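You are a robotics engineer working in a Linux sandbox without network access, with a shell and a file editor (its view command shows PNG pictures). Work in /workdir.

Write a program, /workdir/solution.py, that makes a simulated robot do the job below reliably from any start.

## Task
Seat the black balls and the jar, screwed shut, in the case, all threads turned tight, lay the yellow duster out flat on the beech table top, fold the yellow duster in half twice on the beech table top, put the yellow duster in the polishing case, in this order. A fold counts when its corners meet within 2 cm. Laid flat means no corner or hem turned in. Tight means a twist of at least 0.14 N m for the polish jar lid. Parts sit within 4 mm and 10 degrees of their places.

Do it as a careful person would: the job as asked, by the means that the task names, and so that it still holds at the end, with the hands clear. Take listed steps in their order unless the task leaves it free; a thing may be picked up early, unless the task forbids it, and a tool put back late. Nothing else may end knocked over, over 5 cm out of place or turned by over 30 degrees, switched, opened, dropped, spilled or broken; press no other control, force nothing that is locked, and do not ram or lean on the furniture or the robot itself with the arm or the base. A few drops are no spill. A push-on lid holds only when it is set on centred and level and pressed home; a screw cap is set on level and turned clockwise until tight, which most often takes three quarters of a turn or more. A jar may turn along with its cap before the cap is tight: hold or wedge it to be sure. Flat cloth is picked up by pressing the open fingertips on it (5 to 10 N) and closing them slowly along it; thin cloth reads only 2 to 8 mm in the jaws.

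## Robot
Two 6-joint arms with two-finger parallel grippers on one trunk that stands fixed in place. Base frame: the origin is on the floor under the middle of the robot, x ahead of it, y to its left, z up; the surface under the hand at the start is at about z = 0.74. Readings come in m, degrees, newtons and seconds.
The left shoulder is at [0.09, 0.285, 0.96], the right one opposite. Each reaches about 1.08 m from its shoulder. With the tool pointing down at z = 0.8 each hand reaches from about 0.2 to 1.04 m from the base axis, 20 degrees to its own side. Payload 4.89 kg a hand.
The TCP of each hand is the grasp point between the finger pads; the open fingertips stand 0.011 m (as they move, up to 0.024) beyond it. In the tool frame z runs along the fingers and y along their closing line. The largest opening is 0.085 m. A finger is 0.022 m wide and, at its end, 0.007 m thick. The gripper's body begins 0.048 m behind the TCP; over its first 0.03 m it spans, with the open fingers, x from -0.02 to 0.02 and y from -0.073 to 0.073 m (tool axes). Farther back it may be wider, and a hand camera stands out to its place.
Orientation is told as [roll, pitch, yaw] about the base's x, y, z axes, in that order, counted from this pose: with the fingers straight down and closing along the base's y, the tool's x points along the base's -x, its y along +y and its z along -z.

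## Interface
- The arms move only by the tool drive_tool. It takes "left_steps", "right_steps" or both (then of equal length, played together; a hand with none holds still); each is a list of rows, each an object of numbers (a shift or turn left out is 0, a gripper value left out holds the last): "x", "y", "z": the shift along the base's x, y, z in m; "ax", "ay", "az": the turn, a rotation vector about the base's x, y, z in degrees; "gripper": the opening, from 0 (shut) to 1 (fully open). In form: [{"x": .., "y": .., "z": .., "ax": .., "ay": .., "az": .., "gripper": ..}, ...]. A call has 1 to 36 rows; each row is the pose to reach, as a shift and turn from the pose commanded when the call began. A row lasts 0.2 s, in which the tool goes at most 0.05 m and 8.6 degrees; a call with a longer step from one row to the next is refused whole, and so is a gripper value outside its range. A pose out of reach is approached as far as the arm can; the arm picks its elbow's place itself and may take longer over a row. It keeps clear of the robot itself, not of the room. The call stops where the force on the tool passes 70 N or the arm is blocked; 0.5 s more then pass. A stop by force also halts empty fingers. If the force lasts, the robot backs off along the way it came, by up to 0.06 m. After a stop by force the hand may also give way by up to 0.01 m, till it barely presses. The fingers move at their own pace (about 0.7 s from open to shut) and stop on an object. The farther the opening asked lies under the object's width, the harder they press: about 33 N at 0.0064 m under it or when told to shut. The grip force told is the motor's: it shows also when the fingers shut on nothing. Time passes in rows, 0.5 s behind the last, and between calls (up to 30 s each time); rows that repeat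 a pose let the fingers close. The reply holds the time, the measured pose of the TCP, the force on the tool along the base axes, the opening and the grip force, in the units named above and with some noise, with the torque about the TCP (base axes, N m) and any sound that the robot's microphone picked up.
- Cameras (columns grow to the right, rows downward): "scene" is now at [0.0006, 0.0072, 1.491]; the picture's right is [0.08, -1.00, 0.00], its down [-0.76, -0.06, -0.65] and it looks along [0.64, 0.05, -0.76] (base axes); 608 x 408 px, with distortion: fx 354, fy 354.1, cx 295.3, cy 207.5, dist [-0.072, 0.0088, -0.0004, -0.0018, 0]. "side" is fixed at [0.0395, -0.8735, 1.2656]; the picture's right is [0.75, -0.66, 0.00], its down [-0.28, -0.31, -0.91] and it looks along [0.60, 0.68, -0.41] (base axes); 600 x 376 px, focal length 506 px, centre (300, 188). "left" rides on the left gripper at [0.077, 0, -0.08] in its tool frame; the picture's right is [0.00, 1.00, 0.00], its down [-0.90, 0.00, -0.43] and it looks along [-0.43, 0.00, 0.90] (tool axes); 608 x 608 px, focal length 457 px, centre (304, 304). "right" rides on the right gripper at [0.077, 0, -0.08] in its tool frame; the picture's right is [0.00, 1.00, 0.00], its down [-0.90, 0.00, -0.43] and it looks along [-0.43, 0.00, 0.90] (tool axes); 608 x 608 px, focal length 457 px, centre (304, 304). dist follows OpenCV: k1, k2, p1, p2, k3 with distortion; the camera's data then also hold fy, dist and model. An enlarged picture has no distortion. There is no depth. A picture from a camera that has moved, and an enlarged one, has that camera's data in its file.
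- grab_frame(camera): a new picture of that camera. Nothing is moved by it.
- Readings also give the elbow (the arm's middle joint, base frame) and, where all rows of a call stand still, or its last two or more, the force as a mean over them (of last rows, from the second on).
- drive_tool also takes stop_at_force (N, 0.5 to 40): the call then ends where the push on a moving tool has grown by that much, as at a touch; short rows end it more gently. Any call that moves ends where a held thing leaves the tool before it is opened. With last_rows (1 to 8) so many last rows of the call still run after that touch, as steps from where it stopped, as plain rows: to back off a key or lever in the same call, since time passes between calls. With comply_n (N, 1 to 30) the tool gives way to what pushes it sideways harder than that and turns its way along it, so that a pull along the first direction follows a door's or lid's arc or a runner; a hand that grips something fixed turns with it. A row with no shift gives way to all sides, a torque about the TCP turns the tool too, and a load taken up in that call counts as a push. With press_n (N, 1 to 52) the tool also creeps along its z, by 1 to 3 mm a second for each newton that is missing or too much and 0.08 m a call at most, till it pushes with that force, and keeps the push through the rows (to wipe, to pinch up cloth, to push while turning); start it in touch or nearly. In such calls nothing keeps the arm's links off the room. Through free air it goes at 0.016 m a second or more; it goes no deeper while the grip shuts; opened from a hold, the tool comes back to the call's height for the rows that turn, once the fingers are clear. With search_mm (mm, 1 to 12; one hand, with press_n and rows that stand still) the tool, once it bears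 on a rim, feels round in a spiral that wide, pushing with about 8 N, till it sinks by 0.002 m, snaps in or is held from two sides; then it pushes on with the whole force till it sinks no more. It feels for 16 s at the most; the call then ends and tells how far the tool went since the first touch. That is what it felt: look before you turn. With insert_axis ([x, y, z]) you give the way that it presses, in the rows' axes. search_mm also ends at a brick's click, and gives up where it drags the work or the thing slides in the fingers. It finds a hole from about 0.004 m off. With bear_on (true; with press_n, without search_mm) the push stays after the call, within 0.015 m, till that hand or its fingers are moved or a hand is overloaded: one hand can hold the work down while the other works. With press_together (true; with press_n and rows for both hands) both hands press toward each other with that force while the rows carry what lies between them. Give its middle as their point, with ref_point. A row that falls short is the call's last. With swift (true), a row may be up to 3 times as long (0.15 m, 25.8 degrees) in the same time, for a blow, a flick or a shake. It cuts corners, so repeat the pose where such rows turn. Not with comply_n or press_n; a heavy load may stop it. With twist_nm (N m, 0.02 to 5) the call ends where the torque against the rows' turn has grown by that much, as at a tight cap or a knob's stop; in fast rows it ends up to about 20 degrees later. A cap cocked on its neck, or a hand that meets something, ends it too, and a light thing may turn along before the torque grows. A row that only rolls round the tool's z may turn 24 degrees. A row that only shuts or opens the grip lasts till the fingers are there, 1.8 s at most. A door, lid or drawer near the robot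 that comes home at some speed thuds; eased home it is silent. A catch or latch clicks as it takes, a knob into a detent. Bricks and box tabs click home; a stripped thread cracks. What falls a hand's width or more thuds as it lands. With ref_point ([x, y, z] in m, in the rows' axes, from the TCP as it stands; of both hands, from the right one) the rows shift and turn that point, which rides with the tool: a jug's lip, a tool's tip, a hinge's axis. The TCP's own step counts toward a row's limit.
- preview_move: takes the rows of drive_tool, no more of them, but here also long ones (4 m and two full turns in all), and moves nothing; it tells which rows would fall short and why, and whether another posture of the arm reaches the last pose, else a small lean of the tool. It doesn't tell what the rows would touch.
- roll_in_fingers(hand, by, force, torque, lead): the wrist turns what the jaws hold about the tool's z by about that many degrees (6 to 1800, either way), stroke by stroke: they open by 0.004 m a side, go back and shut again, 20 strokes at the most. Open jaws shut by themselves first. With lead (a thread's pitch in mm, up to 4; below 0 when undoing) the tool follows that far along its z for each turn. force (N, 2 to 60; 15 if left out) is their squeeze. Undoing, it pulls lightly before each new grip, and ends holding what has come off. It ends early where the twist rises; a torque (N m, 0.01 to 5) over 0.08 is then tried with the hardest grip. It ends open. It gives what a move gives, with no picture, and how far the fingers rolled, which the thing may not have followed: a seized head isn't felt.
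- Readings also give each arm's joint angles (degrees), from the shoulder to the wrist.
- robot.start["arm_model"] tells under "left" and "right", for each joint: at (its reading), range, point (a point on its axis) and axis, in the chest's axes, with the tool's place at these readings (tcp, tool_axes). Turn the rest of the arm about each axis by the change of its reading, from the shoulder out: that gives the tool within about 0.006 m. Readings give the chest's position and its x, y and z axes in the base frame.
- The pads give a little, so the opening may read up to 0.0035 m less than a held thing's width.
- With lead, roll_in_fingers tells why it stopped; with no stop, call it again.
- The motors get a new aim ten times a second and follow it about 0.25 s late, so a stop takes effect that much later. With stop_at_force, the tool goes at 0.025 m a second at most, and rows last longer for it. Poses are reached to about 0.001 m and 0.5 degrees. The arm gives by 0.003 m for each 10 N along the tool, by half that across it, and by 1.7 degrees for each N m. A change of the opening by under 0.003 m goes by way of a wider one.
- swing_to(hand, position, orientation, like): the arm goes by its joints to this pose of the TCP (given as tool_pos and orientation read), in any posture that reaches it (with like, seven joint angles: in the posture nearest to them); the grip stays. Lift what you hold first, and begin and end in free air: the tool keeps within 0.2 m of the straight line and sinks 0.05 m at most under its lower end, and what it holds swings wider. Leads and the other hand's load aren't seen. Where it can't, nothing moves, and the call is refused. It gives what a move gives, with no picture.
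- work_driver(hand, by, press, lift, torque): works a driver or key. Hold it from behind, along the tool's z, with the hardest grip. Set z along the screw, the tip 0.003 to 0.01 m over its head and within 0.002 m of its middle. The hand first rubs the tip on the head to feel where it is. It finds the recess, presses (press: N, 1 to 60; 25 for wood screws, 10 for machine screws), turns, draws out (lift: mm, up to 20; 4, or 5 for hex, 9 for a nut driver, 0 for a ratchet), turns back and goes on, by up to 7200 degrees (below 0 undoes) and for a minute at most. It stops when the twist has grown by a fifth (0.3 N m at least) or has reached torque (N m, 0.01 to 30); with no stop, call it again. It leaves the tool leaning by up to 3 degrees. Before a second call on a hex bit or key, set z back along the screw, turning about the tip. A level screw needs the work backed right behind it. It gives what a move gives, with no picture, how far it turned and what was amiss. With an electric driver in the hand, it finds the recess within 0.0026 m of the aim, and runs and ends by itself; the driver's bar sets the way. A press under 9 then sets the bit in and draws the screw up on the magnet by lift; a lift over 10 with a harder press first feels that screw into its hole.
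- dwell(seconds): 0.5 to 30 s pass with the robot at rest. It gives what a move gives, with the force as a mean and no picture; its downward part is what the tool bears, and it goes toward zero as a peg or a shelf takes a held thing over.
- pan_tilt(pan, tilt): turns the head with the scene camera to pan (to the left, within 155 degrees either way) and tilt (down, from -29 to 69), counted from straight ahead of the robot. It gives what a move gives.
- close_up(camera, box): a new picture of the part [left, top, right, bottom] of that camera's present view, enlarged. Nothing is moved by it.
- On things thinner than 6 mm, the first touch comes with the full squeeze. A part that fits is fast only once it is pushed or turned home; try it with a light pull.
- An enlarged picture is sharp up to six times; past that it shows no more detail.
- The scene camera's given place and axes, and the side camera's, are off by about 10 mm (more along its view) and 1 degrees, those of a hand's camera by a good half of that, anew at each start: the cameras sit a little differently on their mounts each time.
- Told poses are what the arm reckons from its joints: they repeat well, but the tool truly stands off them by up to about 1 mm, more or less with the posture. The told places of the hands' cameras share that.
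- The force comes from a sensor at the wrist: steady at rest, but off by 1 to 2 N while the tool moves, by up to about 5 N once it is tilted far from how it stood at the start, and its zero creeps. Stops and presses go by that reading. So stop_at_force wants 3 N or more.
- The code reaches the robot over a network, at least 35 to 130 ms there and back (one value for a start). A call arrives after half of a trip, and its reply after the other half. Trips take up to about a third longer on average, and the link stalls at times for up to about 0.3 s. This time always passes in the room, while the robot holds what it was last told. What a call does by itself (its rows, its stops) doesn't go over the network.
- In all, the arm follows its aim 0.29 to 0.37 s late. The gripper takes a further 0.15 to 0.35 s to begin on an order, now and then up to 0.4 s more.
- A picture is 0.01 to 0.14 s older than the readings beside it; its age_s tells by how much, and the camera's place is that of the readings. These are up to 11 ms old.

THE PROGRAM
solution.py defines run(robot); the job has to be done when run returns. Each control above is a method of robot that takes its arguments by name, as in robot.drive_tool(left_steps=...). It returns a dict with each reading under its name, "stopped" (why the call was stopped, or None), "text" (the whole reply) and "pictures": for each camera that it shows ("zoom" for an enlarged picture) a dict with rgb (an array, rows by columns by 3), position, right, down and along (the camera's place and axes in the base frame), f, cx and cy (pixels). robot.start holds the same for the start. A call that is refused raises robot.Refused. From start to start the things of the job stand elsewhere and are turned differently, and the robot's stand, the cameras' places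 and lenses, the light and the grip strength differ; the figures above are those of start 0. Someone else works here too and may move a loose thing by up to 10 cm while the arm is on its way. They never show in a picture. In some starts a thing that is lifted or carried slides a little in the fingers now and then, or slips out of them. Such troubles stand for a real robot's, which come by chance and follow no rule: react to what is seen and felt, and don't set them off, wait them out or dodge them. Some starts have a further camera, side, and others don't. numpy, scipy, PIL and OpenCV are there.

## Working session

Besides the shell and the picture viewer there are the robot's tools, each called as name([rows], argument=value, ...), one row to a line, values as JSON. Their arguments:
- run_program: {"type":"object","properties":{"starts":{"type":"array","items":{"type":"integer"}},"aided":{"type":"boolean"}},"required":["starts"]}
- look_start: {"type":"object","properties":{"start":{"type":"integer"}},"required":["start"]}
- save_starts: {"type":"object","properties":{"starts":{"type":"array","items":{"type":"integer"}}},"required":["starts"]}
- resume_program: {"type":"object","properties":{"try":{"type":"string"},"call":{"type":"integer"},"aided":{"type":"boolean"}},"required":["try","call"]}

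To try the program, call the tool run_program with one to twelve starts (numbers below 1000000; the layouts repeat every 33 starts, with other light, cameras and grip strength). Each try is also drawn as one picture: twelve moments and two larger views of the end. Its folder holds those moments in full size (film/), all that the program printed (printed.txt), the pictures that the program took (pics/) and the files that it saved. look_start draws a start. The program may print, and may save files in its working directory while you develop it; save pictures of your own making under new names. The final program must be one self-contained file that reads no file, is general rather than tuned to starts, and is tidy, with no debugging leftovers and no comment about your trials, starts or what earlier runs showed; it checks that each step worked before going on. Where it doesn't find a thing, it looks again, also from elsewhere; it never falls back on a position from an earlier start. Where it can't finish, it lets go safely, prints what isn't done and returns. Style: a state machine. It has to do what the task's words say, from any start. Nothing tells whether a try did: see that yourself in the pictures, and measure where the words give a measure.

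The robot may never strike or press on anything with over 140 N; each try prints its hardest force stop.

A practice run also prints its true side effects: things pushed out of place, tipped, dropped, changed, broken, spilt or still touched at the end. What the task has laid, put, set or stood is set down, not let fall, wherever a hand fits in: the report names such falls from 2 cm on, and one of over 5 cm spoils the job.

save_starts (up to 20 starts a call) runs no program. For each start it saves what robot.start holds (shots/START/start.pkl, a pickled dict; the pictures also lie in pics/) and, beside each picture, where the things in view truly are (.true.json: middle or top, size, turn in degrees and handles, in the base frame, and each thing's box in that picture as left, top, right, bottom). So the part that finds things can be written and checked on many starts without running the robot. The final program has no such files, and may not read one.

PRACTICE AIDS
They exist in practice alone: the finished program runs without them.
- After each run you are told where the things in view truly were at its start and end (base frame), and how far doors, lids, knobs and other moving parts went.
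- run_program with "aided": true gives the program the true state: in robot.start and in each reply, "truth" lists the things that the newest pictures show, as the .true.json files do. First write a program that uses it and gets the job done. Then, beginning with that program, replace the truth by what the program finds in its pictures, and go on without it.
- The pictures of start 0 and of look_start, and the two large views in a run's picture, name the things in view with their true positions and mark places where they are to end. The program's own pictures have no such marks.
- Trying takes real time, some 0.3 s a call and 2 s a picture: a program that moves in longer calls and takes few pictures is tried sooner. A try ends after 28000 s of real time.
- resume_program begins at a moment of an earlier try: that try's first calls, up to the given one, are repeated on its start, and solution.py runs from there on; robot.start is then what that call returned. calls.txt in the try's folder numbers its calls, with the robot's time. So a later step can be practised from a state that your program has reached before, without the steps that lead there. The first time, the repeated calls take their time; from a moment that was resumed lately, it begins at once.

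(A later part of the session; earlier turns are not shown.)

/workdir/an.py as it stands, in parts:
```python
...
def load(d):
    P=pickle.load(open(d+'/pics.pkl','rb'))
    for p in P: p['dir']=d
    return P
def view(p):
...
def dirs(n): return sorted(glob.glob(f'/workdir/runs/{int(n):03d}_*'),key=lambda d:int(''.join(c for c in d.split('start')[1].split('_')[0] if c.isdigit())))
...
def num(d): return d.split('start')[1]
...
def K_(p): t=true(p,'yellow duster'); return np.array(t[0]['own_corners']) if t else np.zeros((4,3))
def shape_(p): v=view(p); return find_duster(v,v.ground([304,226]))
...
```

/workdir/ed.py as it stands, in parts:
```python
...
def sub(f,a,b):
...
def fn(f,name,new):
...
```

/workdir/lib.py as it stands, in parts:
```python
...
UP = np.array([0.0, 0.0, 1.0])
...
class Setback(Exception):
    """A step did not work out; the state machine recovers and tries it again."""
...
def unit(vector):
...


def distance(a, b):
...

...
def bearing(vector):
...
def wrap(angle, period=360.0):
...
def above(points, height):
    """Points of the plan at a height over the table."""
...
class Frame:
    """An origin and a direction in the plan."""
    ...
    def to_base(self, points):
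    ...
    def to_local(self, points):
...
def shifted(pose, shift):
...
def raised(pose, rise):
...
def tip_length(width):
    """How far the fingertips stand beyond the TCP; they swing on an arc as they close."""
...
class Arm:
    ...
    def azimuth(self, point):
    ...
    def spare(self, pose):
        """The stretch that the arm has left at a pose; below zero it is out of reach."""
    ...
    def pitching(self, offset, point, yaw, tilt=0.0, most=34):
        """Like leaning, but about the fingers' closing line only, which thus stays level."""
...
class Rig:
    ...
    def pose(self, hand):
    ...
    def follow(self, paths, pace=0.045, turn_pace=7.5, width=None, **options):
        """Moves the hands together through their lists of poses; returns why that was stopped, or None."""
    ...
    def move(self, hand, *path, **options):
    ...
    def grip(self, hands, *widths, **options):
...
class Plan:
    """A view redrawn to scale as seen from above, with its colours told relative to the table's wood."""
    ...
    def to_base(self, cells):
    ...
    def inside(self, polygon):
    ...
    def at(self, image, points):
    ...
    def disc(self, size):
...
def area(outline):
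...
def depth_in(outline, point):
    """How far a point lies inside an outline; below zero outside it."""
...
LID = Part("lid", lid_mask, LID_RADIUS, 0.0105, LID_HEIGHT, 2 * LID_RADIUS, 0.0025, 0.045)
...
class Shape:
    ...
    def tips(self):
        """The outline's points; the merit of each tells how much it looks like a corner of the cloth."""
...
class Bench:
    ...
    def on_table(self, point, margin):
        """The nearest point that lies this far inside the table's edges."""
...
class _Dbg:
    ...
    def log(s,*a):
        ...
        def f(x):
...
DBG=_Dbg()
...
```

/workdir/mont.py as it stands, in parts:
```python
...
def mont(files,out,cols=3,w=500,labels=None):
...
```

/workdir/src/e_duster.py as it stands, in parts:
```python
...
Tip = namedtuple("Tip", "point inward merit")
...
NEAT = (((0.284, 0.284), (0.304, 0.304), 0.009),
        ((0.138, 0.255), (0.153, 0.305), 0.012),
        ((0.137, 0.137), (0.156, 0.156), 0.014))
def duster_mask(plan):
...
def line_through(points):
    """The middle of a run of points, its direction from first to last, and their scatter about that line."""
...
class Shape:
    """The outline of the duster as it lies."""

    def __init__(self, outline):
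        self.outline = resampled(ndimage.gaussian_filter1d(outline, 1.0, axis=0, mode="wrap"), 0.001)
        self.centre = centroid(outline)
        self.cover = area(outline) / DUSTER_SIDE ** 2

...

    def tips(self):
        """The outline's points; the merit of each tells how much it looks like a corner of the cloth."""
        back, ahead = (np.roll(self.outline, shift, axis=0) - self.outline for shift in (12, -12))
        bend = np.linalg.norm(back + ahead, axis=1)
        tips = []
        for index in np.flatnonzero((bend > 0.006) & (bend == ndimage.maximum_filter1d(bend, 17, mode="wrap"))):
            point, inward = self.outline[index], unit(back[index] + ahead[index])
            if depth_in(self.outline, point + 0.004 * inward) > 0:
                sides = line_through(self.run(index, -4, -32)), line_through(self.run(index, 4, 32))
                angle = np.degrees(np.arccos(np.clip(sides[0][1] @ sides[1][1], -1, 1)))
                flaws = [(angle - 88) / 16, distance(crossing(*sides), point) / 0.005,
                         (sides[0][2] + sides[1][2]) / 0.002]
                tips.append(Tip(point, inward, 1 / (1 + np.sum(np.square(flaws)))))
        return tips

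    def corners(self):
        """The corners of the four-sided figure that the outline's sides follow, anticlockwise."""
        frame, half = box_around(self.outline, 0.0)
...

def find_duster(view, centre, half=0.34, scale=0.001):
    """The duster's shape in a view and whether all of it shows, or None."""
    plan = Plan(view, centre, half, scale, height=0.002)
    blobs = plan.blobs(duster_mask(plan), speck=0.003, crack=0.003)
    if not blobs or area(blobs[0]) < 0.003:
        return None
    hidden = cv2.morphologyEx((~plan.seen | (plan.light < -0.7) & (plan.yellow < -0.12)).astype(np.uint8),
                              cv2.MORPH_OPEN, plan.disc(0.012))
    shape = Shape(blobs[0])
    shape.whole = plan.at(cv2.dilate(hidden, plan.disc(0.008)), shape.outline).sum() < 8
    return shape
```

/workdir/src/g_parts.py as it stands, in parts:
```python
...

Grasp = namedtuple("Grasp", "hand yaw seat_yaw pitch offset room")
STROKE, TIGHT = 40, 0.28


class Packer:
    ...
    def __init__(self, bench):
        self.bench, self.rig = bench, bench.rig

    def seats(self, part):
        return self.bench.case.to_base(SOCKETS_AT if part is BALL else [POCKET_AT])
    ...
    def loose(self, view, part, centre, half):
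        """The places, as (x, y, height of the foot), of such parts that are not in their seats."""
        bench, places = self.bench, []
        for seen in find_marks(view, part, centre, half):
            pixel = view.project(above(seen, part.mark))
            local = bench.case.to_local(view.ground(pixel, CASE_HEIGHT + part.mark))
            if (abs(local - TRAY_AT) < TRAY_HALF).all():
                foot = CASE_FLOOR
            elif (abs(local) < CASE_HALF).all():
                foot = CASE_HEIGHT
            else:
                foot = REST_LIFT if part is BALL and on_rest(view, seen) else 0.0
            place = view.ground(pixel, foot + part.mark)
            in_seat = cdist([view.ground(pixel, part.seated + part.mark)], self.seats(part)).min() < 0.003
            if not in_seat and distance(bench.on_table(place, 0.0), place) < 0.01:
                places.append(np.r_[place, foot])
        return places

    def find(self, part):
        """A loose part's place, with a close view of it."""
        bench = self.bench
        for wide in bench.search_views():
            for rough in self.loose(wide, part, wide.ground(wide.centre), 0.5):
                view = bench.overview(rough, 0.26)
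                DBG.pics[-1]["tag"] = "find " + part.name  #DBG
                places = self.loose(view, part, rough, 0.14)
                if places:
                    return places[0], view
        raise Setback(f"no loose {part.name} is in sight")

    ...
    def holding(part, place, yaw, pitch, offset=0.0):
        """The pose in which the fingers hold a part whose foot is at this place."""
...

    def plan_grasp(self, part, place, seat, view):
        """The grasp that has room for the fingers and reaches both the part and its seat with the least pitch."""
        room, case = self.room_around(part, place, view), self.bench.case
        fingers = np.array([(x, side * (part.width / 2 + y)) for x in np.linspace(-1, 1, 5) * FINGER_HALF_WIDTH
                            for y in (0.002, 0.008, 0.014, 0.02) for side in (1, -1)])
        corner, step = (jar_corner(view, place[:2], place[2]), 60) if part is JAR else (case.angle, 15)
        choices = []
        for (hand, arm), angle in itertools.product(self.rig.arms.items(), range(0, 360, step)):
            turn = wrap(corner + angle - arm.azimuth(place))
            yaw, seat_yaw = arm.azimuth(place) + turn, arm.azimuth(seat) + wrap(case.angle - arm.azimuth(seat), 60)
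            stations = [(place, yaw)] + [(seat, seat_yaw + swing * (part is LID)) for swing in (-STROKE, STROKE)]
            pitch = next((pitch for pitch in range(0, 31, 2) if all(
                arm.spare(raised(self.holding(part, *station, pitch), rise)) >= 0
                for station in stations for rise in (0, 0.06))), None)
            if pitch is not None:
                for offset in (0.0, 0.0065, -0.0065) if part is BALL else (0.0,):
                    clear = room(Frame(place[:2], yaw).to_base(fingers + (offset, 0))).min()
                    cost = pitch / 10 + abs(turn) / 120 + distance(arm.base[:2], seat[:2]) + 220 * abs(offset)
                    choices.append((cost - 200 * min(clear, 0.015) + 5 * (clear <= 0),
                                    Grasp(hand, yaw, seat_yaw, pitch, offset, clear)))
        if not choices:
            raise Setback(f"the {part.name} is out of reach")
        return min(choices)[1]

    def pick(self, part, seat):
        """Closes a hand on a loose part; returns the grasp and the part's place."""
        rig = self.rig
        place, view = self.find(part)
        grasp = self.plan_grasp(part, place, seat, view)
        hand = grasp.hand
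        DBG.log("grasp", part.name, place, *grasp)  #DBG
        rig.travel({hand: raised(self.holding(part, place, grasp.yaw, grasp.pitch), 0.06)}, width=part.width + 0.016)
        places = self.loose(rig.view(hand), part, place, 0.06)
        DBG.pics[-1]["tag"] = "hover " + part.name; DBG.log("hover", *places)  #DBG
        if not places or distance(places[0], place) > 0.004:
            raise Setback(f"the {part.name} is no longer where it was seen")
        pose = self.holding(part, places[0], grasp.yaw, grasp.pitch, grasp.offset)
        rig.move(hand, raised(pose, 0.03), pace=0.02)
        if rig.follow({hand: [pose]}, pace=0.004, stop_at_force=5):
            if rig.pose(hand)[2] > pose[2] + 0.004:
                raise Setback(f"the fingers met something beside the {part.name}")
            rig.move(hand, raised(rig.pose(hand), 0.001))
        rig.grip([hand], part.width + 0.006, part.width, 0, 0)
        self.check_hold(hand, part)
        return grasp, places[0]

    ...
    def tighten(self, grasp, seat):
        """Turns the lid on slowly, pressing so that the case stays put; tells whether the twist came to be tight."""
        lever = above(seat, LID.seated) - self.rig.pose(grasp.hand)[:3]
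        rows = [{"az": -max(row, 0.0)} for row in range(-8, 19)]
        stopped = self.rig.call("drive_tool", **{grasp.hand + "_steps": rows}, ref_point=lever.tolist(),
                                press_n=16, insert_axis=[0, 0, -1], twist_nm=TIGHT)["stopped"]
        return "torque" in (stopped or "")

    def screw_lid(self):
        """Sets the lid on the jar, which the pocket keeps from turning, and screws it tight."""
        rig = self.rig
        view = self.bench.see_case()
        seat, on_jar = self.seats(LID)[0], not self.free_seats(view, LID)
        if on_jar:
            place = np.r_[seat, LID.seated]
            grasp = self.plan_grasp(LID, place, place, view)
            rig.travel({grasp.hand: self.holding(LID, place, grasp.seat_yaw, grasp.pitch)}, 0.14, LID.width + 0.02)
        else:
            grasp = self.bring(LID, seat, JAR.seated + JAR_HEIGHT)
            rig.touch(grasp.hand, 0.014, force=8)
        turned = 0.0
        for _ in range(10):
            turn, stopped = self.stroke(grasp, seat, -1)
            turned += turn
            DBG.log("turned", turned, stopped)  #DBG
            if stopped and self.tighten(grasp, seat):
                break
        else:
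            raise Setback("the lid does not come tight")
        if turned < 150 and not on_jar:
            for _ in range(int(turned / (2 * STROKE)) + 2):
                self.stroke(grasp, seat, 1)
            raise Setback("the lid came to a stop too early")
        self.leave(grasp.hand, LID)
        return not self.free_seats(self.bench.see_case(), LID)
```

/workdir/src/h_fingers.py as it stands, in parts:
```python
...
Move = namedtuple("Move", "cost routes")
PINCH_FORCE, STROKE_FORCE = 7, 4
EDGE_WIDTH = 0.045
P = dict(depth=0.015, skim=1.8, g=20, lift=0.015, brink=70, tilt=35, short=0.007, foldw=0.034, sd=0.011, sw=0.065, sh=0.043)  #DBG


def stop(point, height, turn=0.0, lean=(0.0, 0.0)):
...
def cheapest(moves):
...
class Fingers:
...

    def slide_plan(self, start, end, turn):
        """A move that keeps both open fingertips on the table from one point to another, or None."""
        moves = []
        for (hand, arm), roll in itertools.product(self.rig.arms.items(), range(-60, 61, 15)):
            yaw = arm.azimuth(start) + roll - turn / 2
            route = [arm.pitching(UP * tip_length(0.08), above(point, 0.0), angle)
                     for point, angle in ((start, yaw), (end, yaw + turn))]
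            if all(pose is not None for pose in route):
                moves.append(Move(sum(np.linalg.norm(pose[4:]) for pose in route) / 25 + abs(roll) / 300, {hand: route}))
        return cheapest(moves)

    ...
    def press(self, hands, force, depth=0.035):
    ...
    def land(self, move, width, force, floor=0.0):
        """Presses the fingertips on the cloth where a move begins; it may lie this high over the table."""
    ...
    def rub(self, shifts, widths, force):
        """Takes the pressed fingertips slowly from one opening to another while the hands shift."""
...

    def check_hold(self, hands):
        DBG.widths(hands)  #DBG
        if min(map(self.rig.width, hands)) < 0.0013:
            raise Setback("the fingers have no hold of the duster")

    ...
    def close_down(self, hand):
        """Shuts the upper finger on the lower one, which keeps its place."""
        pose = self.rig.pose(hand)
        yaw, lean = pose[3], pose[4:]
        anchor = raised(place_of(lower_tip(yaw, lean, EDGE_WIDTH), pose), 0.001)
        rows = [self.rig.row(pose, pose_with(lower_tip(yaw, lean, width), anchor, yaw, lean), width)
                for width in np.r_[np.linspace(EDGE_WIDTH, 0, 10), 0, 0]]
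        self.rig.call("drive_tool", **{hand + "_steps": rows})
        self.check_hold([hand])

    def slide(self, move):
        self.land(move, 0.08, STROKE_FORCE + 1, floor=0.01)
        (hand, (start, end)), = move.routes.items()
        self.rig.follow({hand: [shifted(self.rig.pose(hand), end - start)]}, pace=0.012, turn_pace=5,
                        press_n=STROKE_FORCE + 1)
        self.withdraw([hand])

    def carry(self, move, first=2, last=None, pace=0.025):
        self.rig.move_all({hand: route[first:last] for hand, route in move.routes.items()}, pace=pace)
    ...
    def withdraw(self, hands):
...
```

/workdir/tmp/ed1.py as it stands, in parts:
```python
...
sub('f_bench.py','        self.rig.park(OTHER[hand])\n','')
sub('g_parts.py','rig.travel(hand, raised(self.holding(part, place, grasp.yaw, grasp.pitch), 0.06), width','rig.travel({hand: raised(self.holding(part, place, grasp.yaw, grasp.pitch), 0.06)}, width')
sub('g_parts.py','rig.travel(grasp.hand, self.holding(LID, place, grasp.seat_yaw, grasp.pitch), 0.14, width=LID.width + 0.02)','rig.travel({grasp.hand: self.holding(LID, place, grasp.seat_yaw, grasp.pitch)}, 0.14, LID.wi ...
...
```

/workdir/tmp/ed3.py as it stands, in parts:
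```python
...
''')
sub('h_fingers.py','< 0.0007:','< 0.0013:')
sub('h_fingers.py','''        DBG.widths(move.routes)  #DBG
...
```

```bash
cd /workdir; cat > tmp/t4.py <<'E'
from an import *
import collections
R=pickle.load(open('tmp/tips.pkl','rb'))
def lg(f): return -0.99-0.33*min(abs(f['ang']-85),60)/16-0.62*min(abs(f['ang2']-88),60)/16-0.74*np.log(f['sd35']+.001)+6.6*f['shadow']
I={}
for r in R:
    O=r['outline']; best=(-9,False,False)
    for a,b in itertools.combinations(r['T'],2):
        span=distance(a['point'],b['point'])
        if not .12<span<.32: continue
        ac=Frame(a['point'],bearing(b['point']-a['point'])).to_local(O)[:,1]
        arc=abs(a['i']-b['i']); arc=min(arc,len(O)-arc)/1000
        la,lb=(-np.logaddexp(0,-lg(t['f'])) for t in(a,b))
        s=-1.96+.8*(la+lb)-.87*np.log(abs(arc-.29)+.01)-24*min(ac.max(),-ac.min())-300*max(span-.29,0)
        best=max(best,(s,a['err']<.015 and b['err']<.015 and (a['k']-b['k'])%2==1,a['err']+b['err']<.045 and (a['k']-b['k'])%2==1))
    I[r['d'],r['n']]=(r['cover'],*best)
B=np.array(list(I.values()),float)
for lo in np.arange(-5,2,1.): m=(B[:,1]>lo)&(B[:,1]<=lo+1); print(lo,m.sum(),B[m].mean(0).round(2))
T=collections.defaultdict(list)
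for d in sorted({r['d'] for r in R}):
    P=[p for p in load(d) if p['tag']=='duster']; n=int(d.split('runs/')[1][:3])
    for a,b in zip(P,P[1:]):
        if (d,a['n']) in I and a.get('op') in('single','pair') and 'setback' not in a:
            e=cdist(a['picks'],K_(a)[:,:2]); k=e.argmin(1); e=e.min(1)
            nx=I.get((d,b['n']),(1,2,1,1) if b.get('cover',0)>.95 else None)
            if nx is None: continue
            c=I[d,a['n']][0]
            T[a['op'],'lo' if c<.28 else 'mid' if c<.6 else 'hi',int((e<.02).sum()),'adj' if len(k)>1 and (k[0]-k[1])%2 else '-'].append(nx)
for k in sorted(T): print(k,len(T[k]),np.array(T[k],float).mean(0).round(2))
E
python3 - < tmp/t4.py
```

```text
-5.0 2 [ 0.51 -4.14  0.    0.  ]
-4.0 5 [ 0.32 -3.16  0.2   0.2 ]
-3.0 25 [ 0.37 -2.33  0.28  0.36]
-2.0 129 [ 0.36 -1.4   0.12  0.33]
-1.0 162 [ 0.5  -0.46  0.35  0.47]
0.0 123 [0.69 0.48 0.69 0.83]
1.0 60 [0.84 1.29 0.92 1.  ]
('pair', 'hi', 0, 'adj') 2 [ 0.67 -0.17  0.5   1.  ]
('pair', 'hi', 1, 'adj') 14 [0.83 0.8  0.57 0.79]
('pair', 'hi', 2, 'adj') 30 [0.95 1.28 0.93 1.  ]
('pair', 'mid', 0, '-') 12 [ 0.53 -0.1   0.58  0.58]
('pair', 'mid', 0, 'adj') 15 [ 0.61 -0.28  0.6   0.73]
('pair', 'mid', 1, '-') 8 [0.44 0.08 0.5  0.75]
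('pair', 'mid', 1, 'adj') 34 [0.65 0.01 0.53 0.74]
('pair', 'mid', 2, '-') 3 [ 0.44 -0.15  0.67  0.67]
('pair', 'mid', 2, 'adj') 21 [0.68 0.28 0.81 0.81]
('single', 'hi', 0, '-') 3 [ 0.37 -1.47  0.    0.  ]
('single', 'hi', 1, '-') 8 [ 0.48 -1.6   0.    0.12]
('single', 'lo', 0, '-') 16 [ 0.39 -0.76  0.19  0.31]
('single', 'lo', 1, '-') 20 [ 0.43 -1.56  0.2   0.2 ]
('single', 'mid', 0, '-') 8 [ 0.38 -1.5   0.38  0.5 ]
('single', 'mid', 1, '-') 13 [ 0.4  -1.    0.08  0.38]
```

```bash
cd /workdir; cat > tmp/t5.py <<'E'
from an import *
import re,os
for d in dirs(int(os.environ['N'])):
    L=open(d+'/log.txt').read().split('\n'); P=[p for p in load(d) if p['tag']=='duster']; o=[]
    for a,b in zip(P,P[1:]):
        if a.get('op')=='slide' and a['folds']==0:
            Y=[float(re.search(r'\] \[(-?[\d.]+),',l).group(1)) for l in L if l and a['n']<int(l.split()[0][1:])<b['n'] and 'press_n' in l]
            A,B=(K_(p)[:,:2]-shape_(p).centre for p in(a,b)); ang=np.degrees(np.angle(((B@[1,1j])*np.conj(A@[1,1j])).sum())); t=Y[-1]-Y[0]
            o.append('%d>%d c%.2f>%.2f'%(t,t+wrap(ang-t),a['cover'],b['cover']))
    print(num(d),' | '.join(o))
E
N=43 python3 - < tmp/t5.py
```

```text
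100 179>147 c0.56>0.51
102 -149>-107 c0.61>0.50 | -120>-104 c0.64>0.58
105 120>114 c0.47>0.45 | -175>-148 c0.85>0.70 | -177>-145 c0.86>0.59 | -169>-160 c0.34>0.35 | 155>151 c0.62>0.62
107 -141>-113 c0.48>0.50
109 -100>-81 c0.43>0.42 | -88>-76 c0.49>0.47 | -83>-67 c0.71>0.65 | 179>142 c0.91>0.67 | 82>62 c0.60>0.63 | -127>-120 c0.47>0.45 | -169>-136 c0.75>0.55 | 179>155 c0.73>0.64 | 104>84 c0.30>0.33 | 105>93 c0.37>0.37 | 93>63 c0.62>0.51 | -47>-31 c0.36>0.36
112 42>39 c0.43>0.42 | 167>146 c0.64>0.62
116 -117>-105 c0.45>0.46 | 164>140 c0.71>0.66
119 -113>-101 c0.40>0.40 | -83>-48 c0.98>0.73 | -102>-81 c0.57>0.55 | -178>-147 c0.91>0.68 | 64>63 c0.40>0.39 | 124>74 c0.46>0.46
122 175>162 c0.53>0.52 | 146>122 c0.61>0.60 | -108>-103 c0.47>0.46 | -156>-134 c0.71>0.64
124 -118>-101 c0.41>0.39 | 108>91 c0.50>0.52 | -171>-124 c0.82>0.62
127 82>74 c0.41>0.39
130 -121>-102 c0.38>0.37 | -122>-117 c0.47>0.46 | -151>-147 c0.38>0.35 | -111>-109 c0.30>0.30 | -125>-88 c0.30>0.29 | 35>34 c0.35>0.36 | -144>-132 c0.39>0.40 | 166>141 c0.66>0.58 | -178>-143 c0.96>0.70
```

```bash
cd /workdir; cat > tmp/x.py <<'E'
from an import *
ims=[];lab=[]
for d in dirs(43):
    S=pickle.load(open(d+'/snaps.pkl','rb')); P=load(d); sn=list(S.values())[-1]; tb=Frame(*sn['table'])
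    t=[t for p in P for t in (p['truth'] or []) if t['name']=='beech table top'][0]
    c=np.array((t.get('centre') or t['top'])[:2]); T=Frame(c,-45 if num(d)=='109' else 0)
    e=[T.to_local(tb.to_base([-sn['half'][0],y]))[0]+min(t['size'][:2])/2 for y in(0,.3)]+[T.to_local(tb.to_base([x,sn['half'][1]]))[1]-max(t['size'][:2])/2 for x in(-.2,0)]
    print(num(d),np.round(np.array(e)*1000,1),[(np.round(T.to_local(p['picks'][1]),3).tolist(),p['widths']) for p in P if p.get('op')=='fold2'])
    for p in P:
        if p.get('op')=='fold2':
            v=view(p); pl=Plan(v,p['picks'][1],.1,.0005); ims.append(np.ascontiguousarray(pl.rgb[...,::-1].transpose(1,0,2)[::-1,::-1])); lab.append(num(d))
mont(ims,'tmp/m.png',5,300,lab)
E
python3 - < tmp/x.py
```

```text
100 [-3. -3.  0.  0.] [([-0.098, 0.617], [[0.0019]])]
102 [-3. -3.  2.  2.] [([-0.1, 0.618], [[0.0019]])]
105 [-5.3 -4.2  1.8  1. ] [([-0.098, 0.611], [[0.0016]]), ([-0.097, 0.617], [[0.0024]])]
107 [-3. -3.  2.  2.] [([-0.101, 0.612], [[0.0019]])]
109 [-2.2 -2.2 -0.4 -0.4] []
112 [-1. -1.  0.  0.] [([-0.099, 0.614], [[0.0019]])]
116 [-3. -3. -2. -2.] [([-0.099, 0.617], [[0.002]])]
119 [-1. -1.  2.  2.] []
122 [-3. -3. -0. -0.] [([-0.121, 0.619], [[0.002]])]
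124 [-1. -1.  0.  0.] [([-0.099, 0.613], [[0.002]])]
127 [-3. -3.  2.  2.] [([-0.098, 0.616], [[0.0021]])]
130 [-3. -3.  2.  2.] []
```

View /workdir/tmp/m.png

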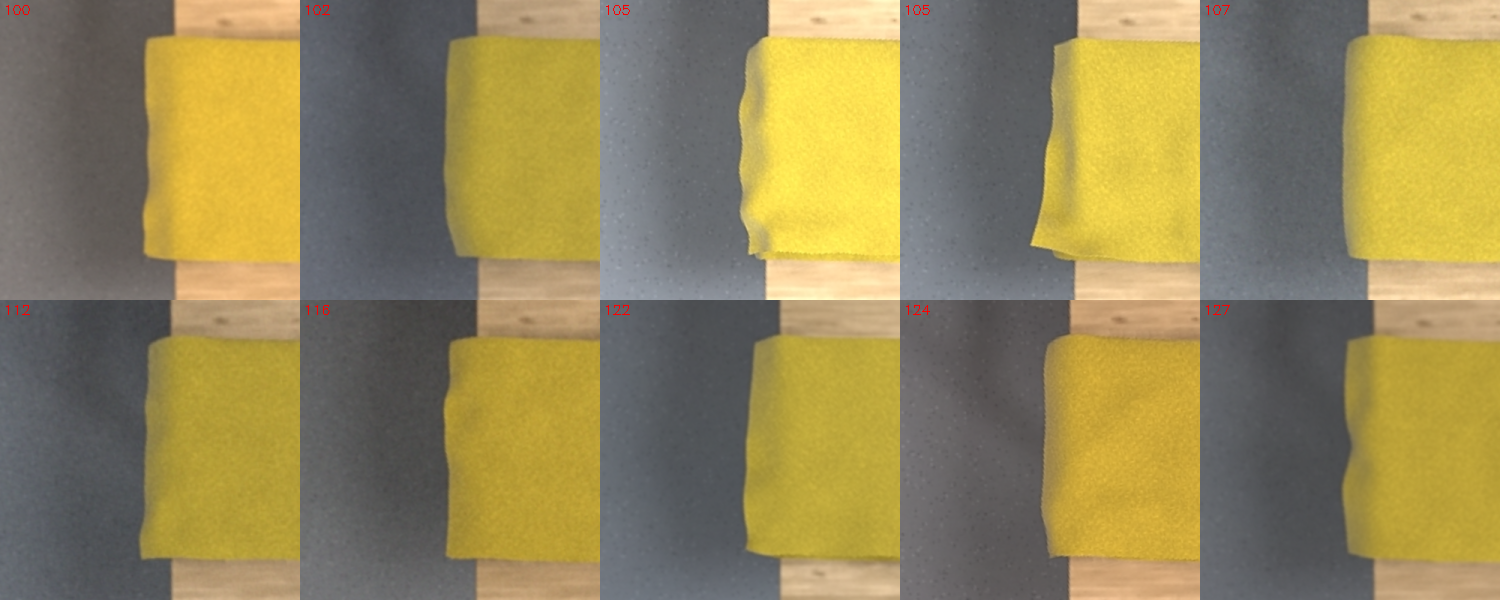

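```bash
cd /workdir; cat > tmp/x.py <<'E'
from ed import *
# ---- duster
f='e_duster.py'
sub(f,"(0.153, 0.305), 0.012)","(0.153, 0.305), 0.018)")
sub(f,'''    def __init__(self, outline):
        self.outline =''','''    def __init__(self, outline, plan):
        self.plan = plan
        self.outline =''')
fn(f,'run','''
    def is_whole(self):
        """Whether the outline keeps clear of the picture's edges and of the robot's own parts."""
        plan = self.plan
        hidden = (~plan.seen | (plan.light < -0.7) & (plan.yellow < -0.12)).astype(np.uint8)
        hidden = cv2.dilate(cv2.morphologyEx(hidden, cv2.MORPH_OPEN, plan.disc(0.012)), plan.disc(0.008))
        return plan.at(hidden, self.outline).sum() < 8

    def way_round(self, a, b):
        """The length of the shorter way along the outline from one point to another."""
        steps = np.ptp(cdist([a, b], self.outline).argmin(axis=1))
        return min(steps, len(self.outline) - steps) / 1000

    def skew(self, index, first, last):
        """How far the outline is off square at one of its points, judged over this range of steps either way."""
        back, ahead = (line_through(self.outline[(index + sense * np.arange(first, last)) % len(self.outline)])[1]
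                       for sense in (-1, 1))
        return min(abs(abs(wrap(bearing(back) - bearing(ahead))) - 87), 60)
''')
fn(f,'tips','''
    def tips(self):
        """The outline's points, each with the log of its chance to be a corner of the cloth: square and even."""
        inner = ndimage.binary_erosion(self.plan.inside(self.outline), iterations=4)
        cloth, shade = self.plan.points[inner], (self.plan.light + self.plan.red / 2)[inner]
        back, ahead = (np.roll(self.outline, shift, axis=0) - self.outline for shift in (12, -12))
        bend = np.linalg.norm(back + ahead, axis=1)
        tips = []
        for index in np.flatnonzero((bend > 0.006) & (bend == ndimage.maximum_filter1d(bend, 17, mode="wrap"))):
            point, inward = self.outline[index], unit(back[index] + ahead[index])
            near = shade[cdist([point], cloth)[0] < 0.035]
            if len(near) and depth_in(self.outline, point + 0.004 * inward) > 0:
                doubt = 0.022 * self.skew(index, 4, 32) + 0.039 * self.skew(index, 3, 16)
                doubt += 0.9 * np.log((near.std() + 0.001) / 0.11)
                tips.append(Tip(point, inward, -np.logaddexp(0, doubt)))
        return tips
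''')
fn(f,'find_duster','''
def find_duster(view, centre, half=0.34, scale=0.001):
    """The duster's shape in a view, or None."""
    plan = Plan(view, centre, half, scale, height=0.002)
    blobs = plan.blobs(duster_mask(plan), speck=0.003, crack=0.003)
    return Shape(blobs[0], plan) if blobs and area(blobs[0]) > 0.003 else None
''')
# ---- parts
f='g_parts.py'
sub(f,'''Grasp = namedtuple("Grasp", "hand yaw seat_yaw pitch offset room")
STROKE, TIGHT = 40, 0.28
''','''Grasp = namedtuple("Grasp", "hand yaw seat_yaw pitch offset")
SNUG, TIGHT, UNDO = 0.18, 0.26, 0.42
LAST_TURN = 18


def half_stroke(pitch):
    """How far either way a hand swings round the lid; pitched, it soon upsets its own torque reading."""
    return np.clip(360 / max(pitch, 1), 15, 40)
''')
sub(f,'''        self.bench, self.rig = bench, bench.rig
''','''        self.bench, self.rig = bench, bench.rig
        self.misled = []
''')
sub(f,'''            if not in_seat and distance(bench.on_table(place, 0.0), place) < 0.01:''','''            false = sum(distance(place, point) < 0.008 for point in self.misled) >= 2
            if not in_seat and not false and distance(bench.on_table(place, 0.0), place) < 0.01:''')
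sub(f,'''            raise Setback(f"the {part.name} is no longer where it was seen")
''','''            self.misled.append(place[:2])
            raise Setback(f"the {part.name} is no longer where it was seen")
''')
sub(f,'''        raise Setback(f"no loose {part.name} is in sight")''','''        self.misled = []
        raise Setback(f"no loose {part.name} is in sight")''')
sub(f,'''            yaw, seat_yaw = arm.azimuth(place) + turn, arm.azimuth(seat) + wrap(case.angle - arm.azimuth(seat), 60)
            stations = [(place, yaw)] + [(seat, seat_yaw + swing * (part is LID)) for swing in (-STROKE, STROKE)]
            pitch = next((pitch for pitch in range(0, 31, 2) if all(
                arm.spare(raised(self.holding(part, *station, pitch), rise)) >= 0
                for station in stations for rise in (0, 0.06))), None)
''','''            yaw, out = arm.azimuth(place) + turn, arm.azimuth(seat)
            seat_yaw = out + (LAST_TURN / 2 if part is LID else wrap(case.angle - out, 60))
            pitch = self.least_pitch(arm, part, (place, yaw), (seat, seat_yaw))
''')
sub(f,"Grasp(hand, yaw, seat_yaw, pitch, offset, clear)","Grasp(hand, yaw, seat_yaw, pitch, offset)")
sub(f,'''    def plan_grasp(''','''    def least_pitch(self, arm, part, start, end):
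        """The pitch that an arm needs to hold a part at two places, each given with its yaw, or None."""
        for pitch in range(0, 31, 2):
            swings = (half_stroke(pitch), -half_stroke(pitch) - LAST_TURN) if part is LID else (0,)
            stations = [start] + [(end[0], end[1] + swing) for swing in swings]
            if all(arm.spare(raised(self.holding(part, *station, pitch), rise)) >= 0
                   for station in stations for rise in (0, 0.06 * (station is start or part is not LID))):
                return pitch
        return None

    def plan_grasp(''')
fn(f,'swing','''
    def swing(self, grasp, seat, turn, rows, **options):
        """Swings the hand round the jar's axis until it is turned this far from its middle posture."""
        yaws = np.linspace(self.rig.pose(grasp.hand)[3], grasp.seat_yaw + turn, rows + 1)[1:]
        way = [self.holding(LID, np.r_[seat, LID.seated + 0.001], yaw, grasp.pitch) for yaw in yaws]
        return self.rig.follow({grasp.hand: way}, **options)
''')
fn(f,'stroke','''
    def stroke(self, grasp, seat, sense, twist):
        """Grips the lid anew and turns it, clockwise for a sense of -1; tells how far, and if it came to a stop."""
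        rig, hand, turn = self.rig, grasp.hand, sense * half_stroke(grasp.pitch)
        rig.grip([hand], LID.width + 0.012)
        self.swing(grasp, seat, -0.9 * turn, 12)
        self.swing(grasp, seat, -turn, 1)
        rig.grip([hand], LID.width, 0)
        self.check_hold(hand, LID)
        start = rig.pose(hand)[3]
        stopped = self.swing(grasp, seat, turn, 14, press_n=6, insert_axis=[0, 0, -1], twist_nm=twist)
        return abs(rig.pose(hand)[3] - start), bool(stopped)
''')
sub(f,"range(-8, 19)","range(-8, LAST_TURN + 1)")
sub(f,'''        turned = 0.0
        for _ in range(10):
            turn, stopped = self.stroke(grasp, seat, -1)
''','''        turned, stroke = 0.0, 2 * half_stroke(grasp.pitch)
        for _ in range(int(800 / stroke)):
            turn, stopped = self.stroke(grasp, seat, -1, SNUG)
''')
sub(f,'''                break
        else:''','''                break
            turned += LAST_TURN * stopped
        else:''')
sub(f,'''        if turned < 150 and not on_jar:
            for _ in range(int(turned / (2 * STROKE)) + 2):
                self.stroke(grasp, seat, 1)''','''        if turned < 260 and not on_jar:
            for _ in range(int((turned + 120) / stroke)):
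                self.stroke(grasp, seat, 1, UNDO)''')
# ---- fingers
f='h_fingers.py'
sub(f,'''EDGE_WIDTH = 0.045
P = dict(depth=0.015, skim=1.8, g=20, lift=0.015, brink=70, tilt=35, short=0.007, foldw=0.034, sd=0.011, sw=0.065, sh=0.043)  #DBG
''','''PINCH_WIDTH, EDGE_WIDTH, SLIDE_WIDTH = 0.036, 0.045, 0.08
ONE_LAYER, TWO_LAYERS = 0.0013, 0.0018
''')
fn(f,'slide_plan','''
    def slide_plan(self, start, end, turn, lag):
        """A move that keeps both open fingertips on the table between two points, and overturns by a lag; or None."""
        moves = []
        for (hand, arm), roll in itertools.product(self.rig.arms.items(), range(-60, 61, 15)):
            yaw = arm.azimuth(start) + roll - (turn + lag) / 2
            route = [arm.pitching(UP * tip_length(SLIDE_WIDTH), above(point, 0.0), yaw + angle)
                     for point, angle in ((start, 0), (end, turn + lag), (end, turn))]
            if all(pose is not None for pose in route):
                lean = sum(np.linalg.norm(pose[4:]) for pose in route[:2])
                moves.append(Move(lean / 25 + abs(roll) / 300, {hand: route}))
        return cheapest(moves)
''')
fn(f,'slide','''
    def slide(self, move):
        self.land(move, SLIDE_WIDTH, STROKE_FORCE, floor=0.01)
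        (hand, route), = move.routes.items()
        way = [shifted(self.rig.pose(hand), pose - route[0]) for pose in route[1:]]
        self.rig.follow({hand: way}, pace=0.012, turn_pace=5, press_n=STROKE_FORCE)
        self.withdraw([hand])
''')
sub(f,"PINCH_FORCE, STROKE_FORCE = 7, 4","PINCH_FORCE, STROKE_FORCE = 7, 5")
sub(f,"def check_hold(self, hands):","def check_hold(self, hands, least=ONE_LAYER):")
sub(f,"hands)) < 0.0013:","hands)) < least:")
sub(f,'''rows})
        self.check_hold([hand])
''','''rows})
''')
fn(f,'unpinch','''
    def unpinch(self, move, width, shifts):
        """Makes a move's last leg pressed on the cloth, opening first while the hands shift: the folds draw flat."""
        legs = {hand: route[-1] - route[-5] for hand, route in move.routes.items()}
        self.press(legs, STROKE_FORCE)
        self.rub(shifts, (0.004, width + 0.012), STROKE_FORCE)
        self.rig.follow({hand: [shifted(self.rig.pose(hand), leg)] for hand, leg in legs.items()},
                        pace=0.012, press_n=STROKE_FORCE)
        self.withdraw(legs)
''')
E
python3 - < tmp/x.py; cat mock.py | head -30; grep -n "109\|119\|130" /dev/null; for s in 119 130; do grep "press_n': 5}" runs/043_start$s/log.txt | grep "left_steps.*right_steps" | head -6 | sed 's/drive_tool//; s/ g [0-9.]* / /g; s/Tz [-0-9.]*//g' | cut -c1-330; done
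```

```text
import pickle,numpy as np,sys
from scipy.spatial.transform import Rotation as R
class Mock:
    """kinematic stand-in: catches coding errors only"""
    class Refused(Exception): pass
    def __init__(s,n):
        s.start=pickle.load(open(f'/workdir/shots/{n}/start.pkl','rb')); s.r={k:v for k,v in s.start.items() if k!='pictures'}
    def rep(s): return dict(s.r,stopped=None,text='')
    def dwell(s,seconds): s.r['time']+=seconds+.5; return s.rep()
    def grab_frame(s,camera): return dict(pictures={camera:s.start['pictures'][camera]},text='')
    def drive_tool(s,**k):
        import json; json.dumps(k)
        for h in('left','right'):
            rows=k.get(h+'_steps')
            if not rows: continue
            A=np.array([[r.get(c,0) for c in('x','y','z','ax','ay','az')] for r in [{}]+rows]); n=len(rows); assert n<=36
            assert np.linalg.norm(np.diff(A[:,:3],axis=0),axis=1).max()<.05
            Q=R.from_rotvec(A[:,3:],degrees=True); assert np.degrees((Q[1:]*Q[:-1].inv()).magnitude()).max()<8.6
            s.r[h+'_tool_pos']=list(s.r[h+'_tool_pos']+A[-1,:3]); s.r[h+'_orientation']=list((Q[-1]*R.from_euler('xyz',s.r[h+'_orientation'],degrees=True)).as_euler('xyz',degrees=True))
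            if 'gripper' in rows[-1]: s.r[h+'_width']=max(.002,rows[-1]['gripper']*.085)
        s.r['time']+=.2*n+.7
        return s.rep()
#197 t378.9   .  {'left_steps': 5, 'right_steps': 5, 'press_n': 5} l [0.8086, 0.2687, 0.7673] [-69.6, 0.1, -0.2] w 0.0015 F [0.0, 0.0, 5.1]  r [0.8118, 0.032, 0.7652] [70.3, -0.0, 0.2] w 0.0020 F [-1.0, 0.0, 5.1]  
#198 t382.7   .  {'left_steps': 12, 'right_steps': 12, 'press_n': 5} l [0.8325, 0.2776, 0.7642] [-69.7, -0.2, -0.2] w 0.0405 F [-0.6, -1.2, 5.3]  r [0.8359, 0.0231, 0.7637] [70.5, 0.1, 0.4] w 0.0396 F [-1.2, 1.0, 3.5]  
#199 t384.2   .  {'left_steps': 6, 'right_steps': 6, 'press_n': 5} l [0.8793, 0.2776, 0.7642] [-69.7, -0.2, -0.1] w 0.0405 F [-1.1, -0.3, 5.1]  r [0.8738, 0.0227, 0.7636] [70.5, 0.1, 0.4] w 0.0400 F [-0.3, 1.6, 4.2]  right hand out of reach, approached as far as the arm can: row 4 (row 4: joint 3 at its end (1 is at the shoulder
#217 t428.9   .  {'left_steps': 5, 'right_steps': 5, 'press_n': 5} l [0.8186, 0.2619, 0.7671] [110.1, 3.6, -9.5] w 0.0020 F [-0.1, -0.3, 2.3]  r [0.793, 0.0344, 0.7667] [69.9, 3.6, 9.3] w 0.0015 F [-0.4, -0.1, 5.7]  
#218 t432.5   .  {'left_steps': 12, 'right_steps': 12, 'press_n': 5} l [0.8422, 0.2702, 0.7648] [110.2, 3.3, -9.5] w 0.0405 F [-1.1, -0.4, 2.8]  r [0.8166, 0.0258, 0.765] [69.9, 3.1, 9.4] w 0.0405 F [-1.6, 0.1, 5.1]  
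#219 t434.4   .  {'left_steps': 6, 'right_steps': 6, 'press_n': 5} l [0.9122, 0.2701, 0.765] [110.1, 3.4, -9.3] w 0.0405 F [-0.9, -0.1, 3.4]  r [0.8866, 0.0253, 0.7648] [69.9, 3.2, 9.4] w 0.0405 F [-1.1, 0.5, 4.1]  
#208 t374.9   .  {'left_steps': 5, 'right_steps': 5, 'press_n': 5} l [0.8592, 0.2658, 0.7659] [-70.0, -0.0, -0.2] w 0.0020 F [-2.3, -0.9, 5.3]  r [0.8521, 0.0285, 0.7726] [70.1, 0.7, 0.4] w 0.0020 F [-0.9, 0.0, 4.5]  
#209 t378.9   .  {'left_steps': 12, 'right_steps': 12, 'press_n': 5} l [0.8837, 0.2741, 0.7638] [-70.1, -0.1, -0.3] w 0.0408 F [-2.8, -1.0, 4.2]  r [0.8752, 0.0201, 0.7639] [70.1, 0.6, 0.4] w 0.0404 F [-1.7, 0.5, 4.4]  
#210 t379.9   .  {'left_steps': 6, 'right_steps': 6, 'press_n': 5} l [0.8952, 0.2745, 0.7639] [-70.1, -0.2, -0.3] w 0.0408 F [-3.2, -0.1, 5.0]  r [0.8781, 0.0196, 0.7639] [70.1, 0.7, 0.5] w 0.0404 F [-1.6, 0.8, 5.2]  right hand out of reach, approached as far as the arm can: row 1 (row 1: joint 3 at its end (1 is at the shoulder
#237 t445.4   .  {'left_steps': 5, 'right_steps': 5, 'press_n': 5} l [0.8551, 0.2316, 0.7662] [-70.2, 0.1, -0.2] w 0.0020 F [-1.5, 0.3, 4.8]  r [0.859, 0.0734, 0.7673] [70.2, 4.4, 11.1] w 0.0060 F [-0.5, 0.7, 5.7]  
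#238 t449.6   .  {'left_steps': 12, 'right_steps': 12, 'press_n': 5} l [0.8793, 0.2399, 0.7643] [-70.2, -0.2, -0.5] w 0.0408 F [-1.5, -2.1, 4.7]  r [0.8826, 0.0665, 0.7648] [70.1, 4.4, 11.4] w 0.0400 F [-2.7, 2.1, 5.2]  
#239 t450.7   .  {'left_steps': 6, 'right_steps': 6, 'press_n': 5} l [0.9027, 0.2408, 0.7642] [-70.2, -0.3, -0.5] w 0.0408 F [-2.8, -1.5, 6.3]  r [0.8935, 0.0656, 0.7648] [70.0, 4.6, 11.4] w 0.0400 F [-1.1, 2.5, 4.8]  right hand out of reach, approached as far as the arm can: row 2 (row 2: joint 3 at its end (1 is at the shoulde
```

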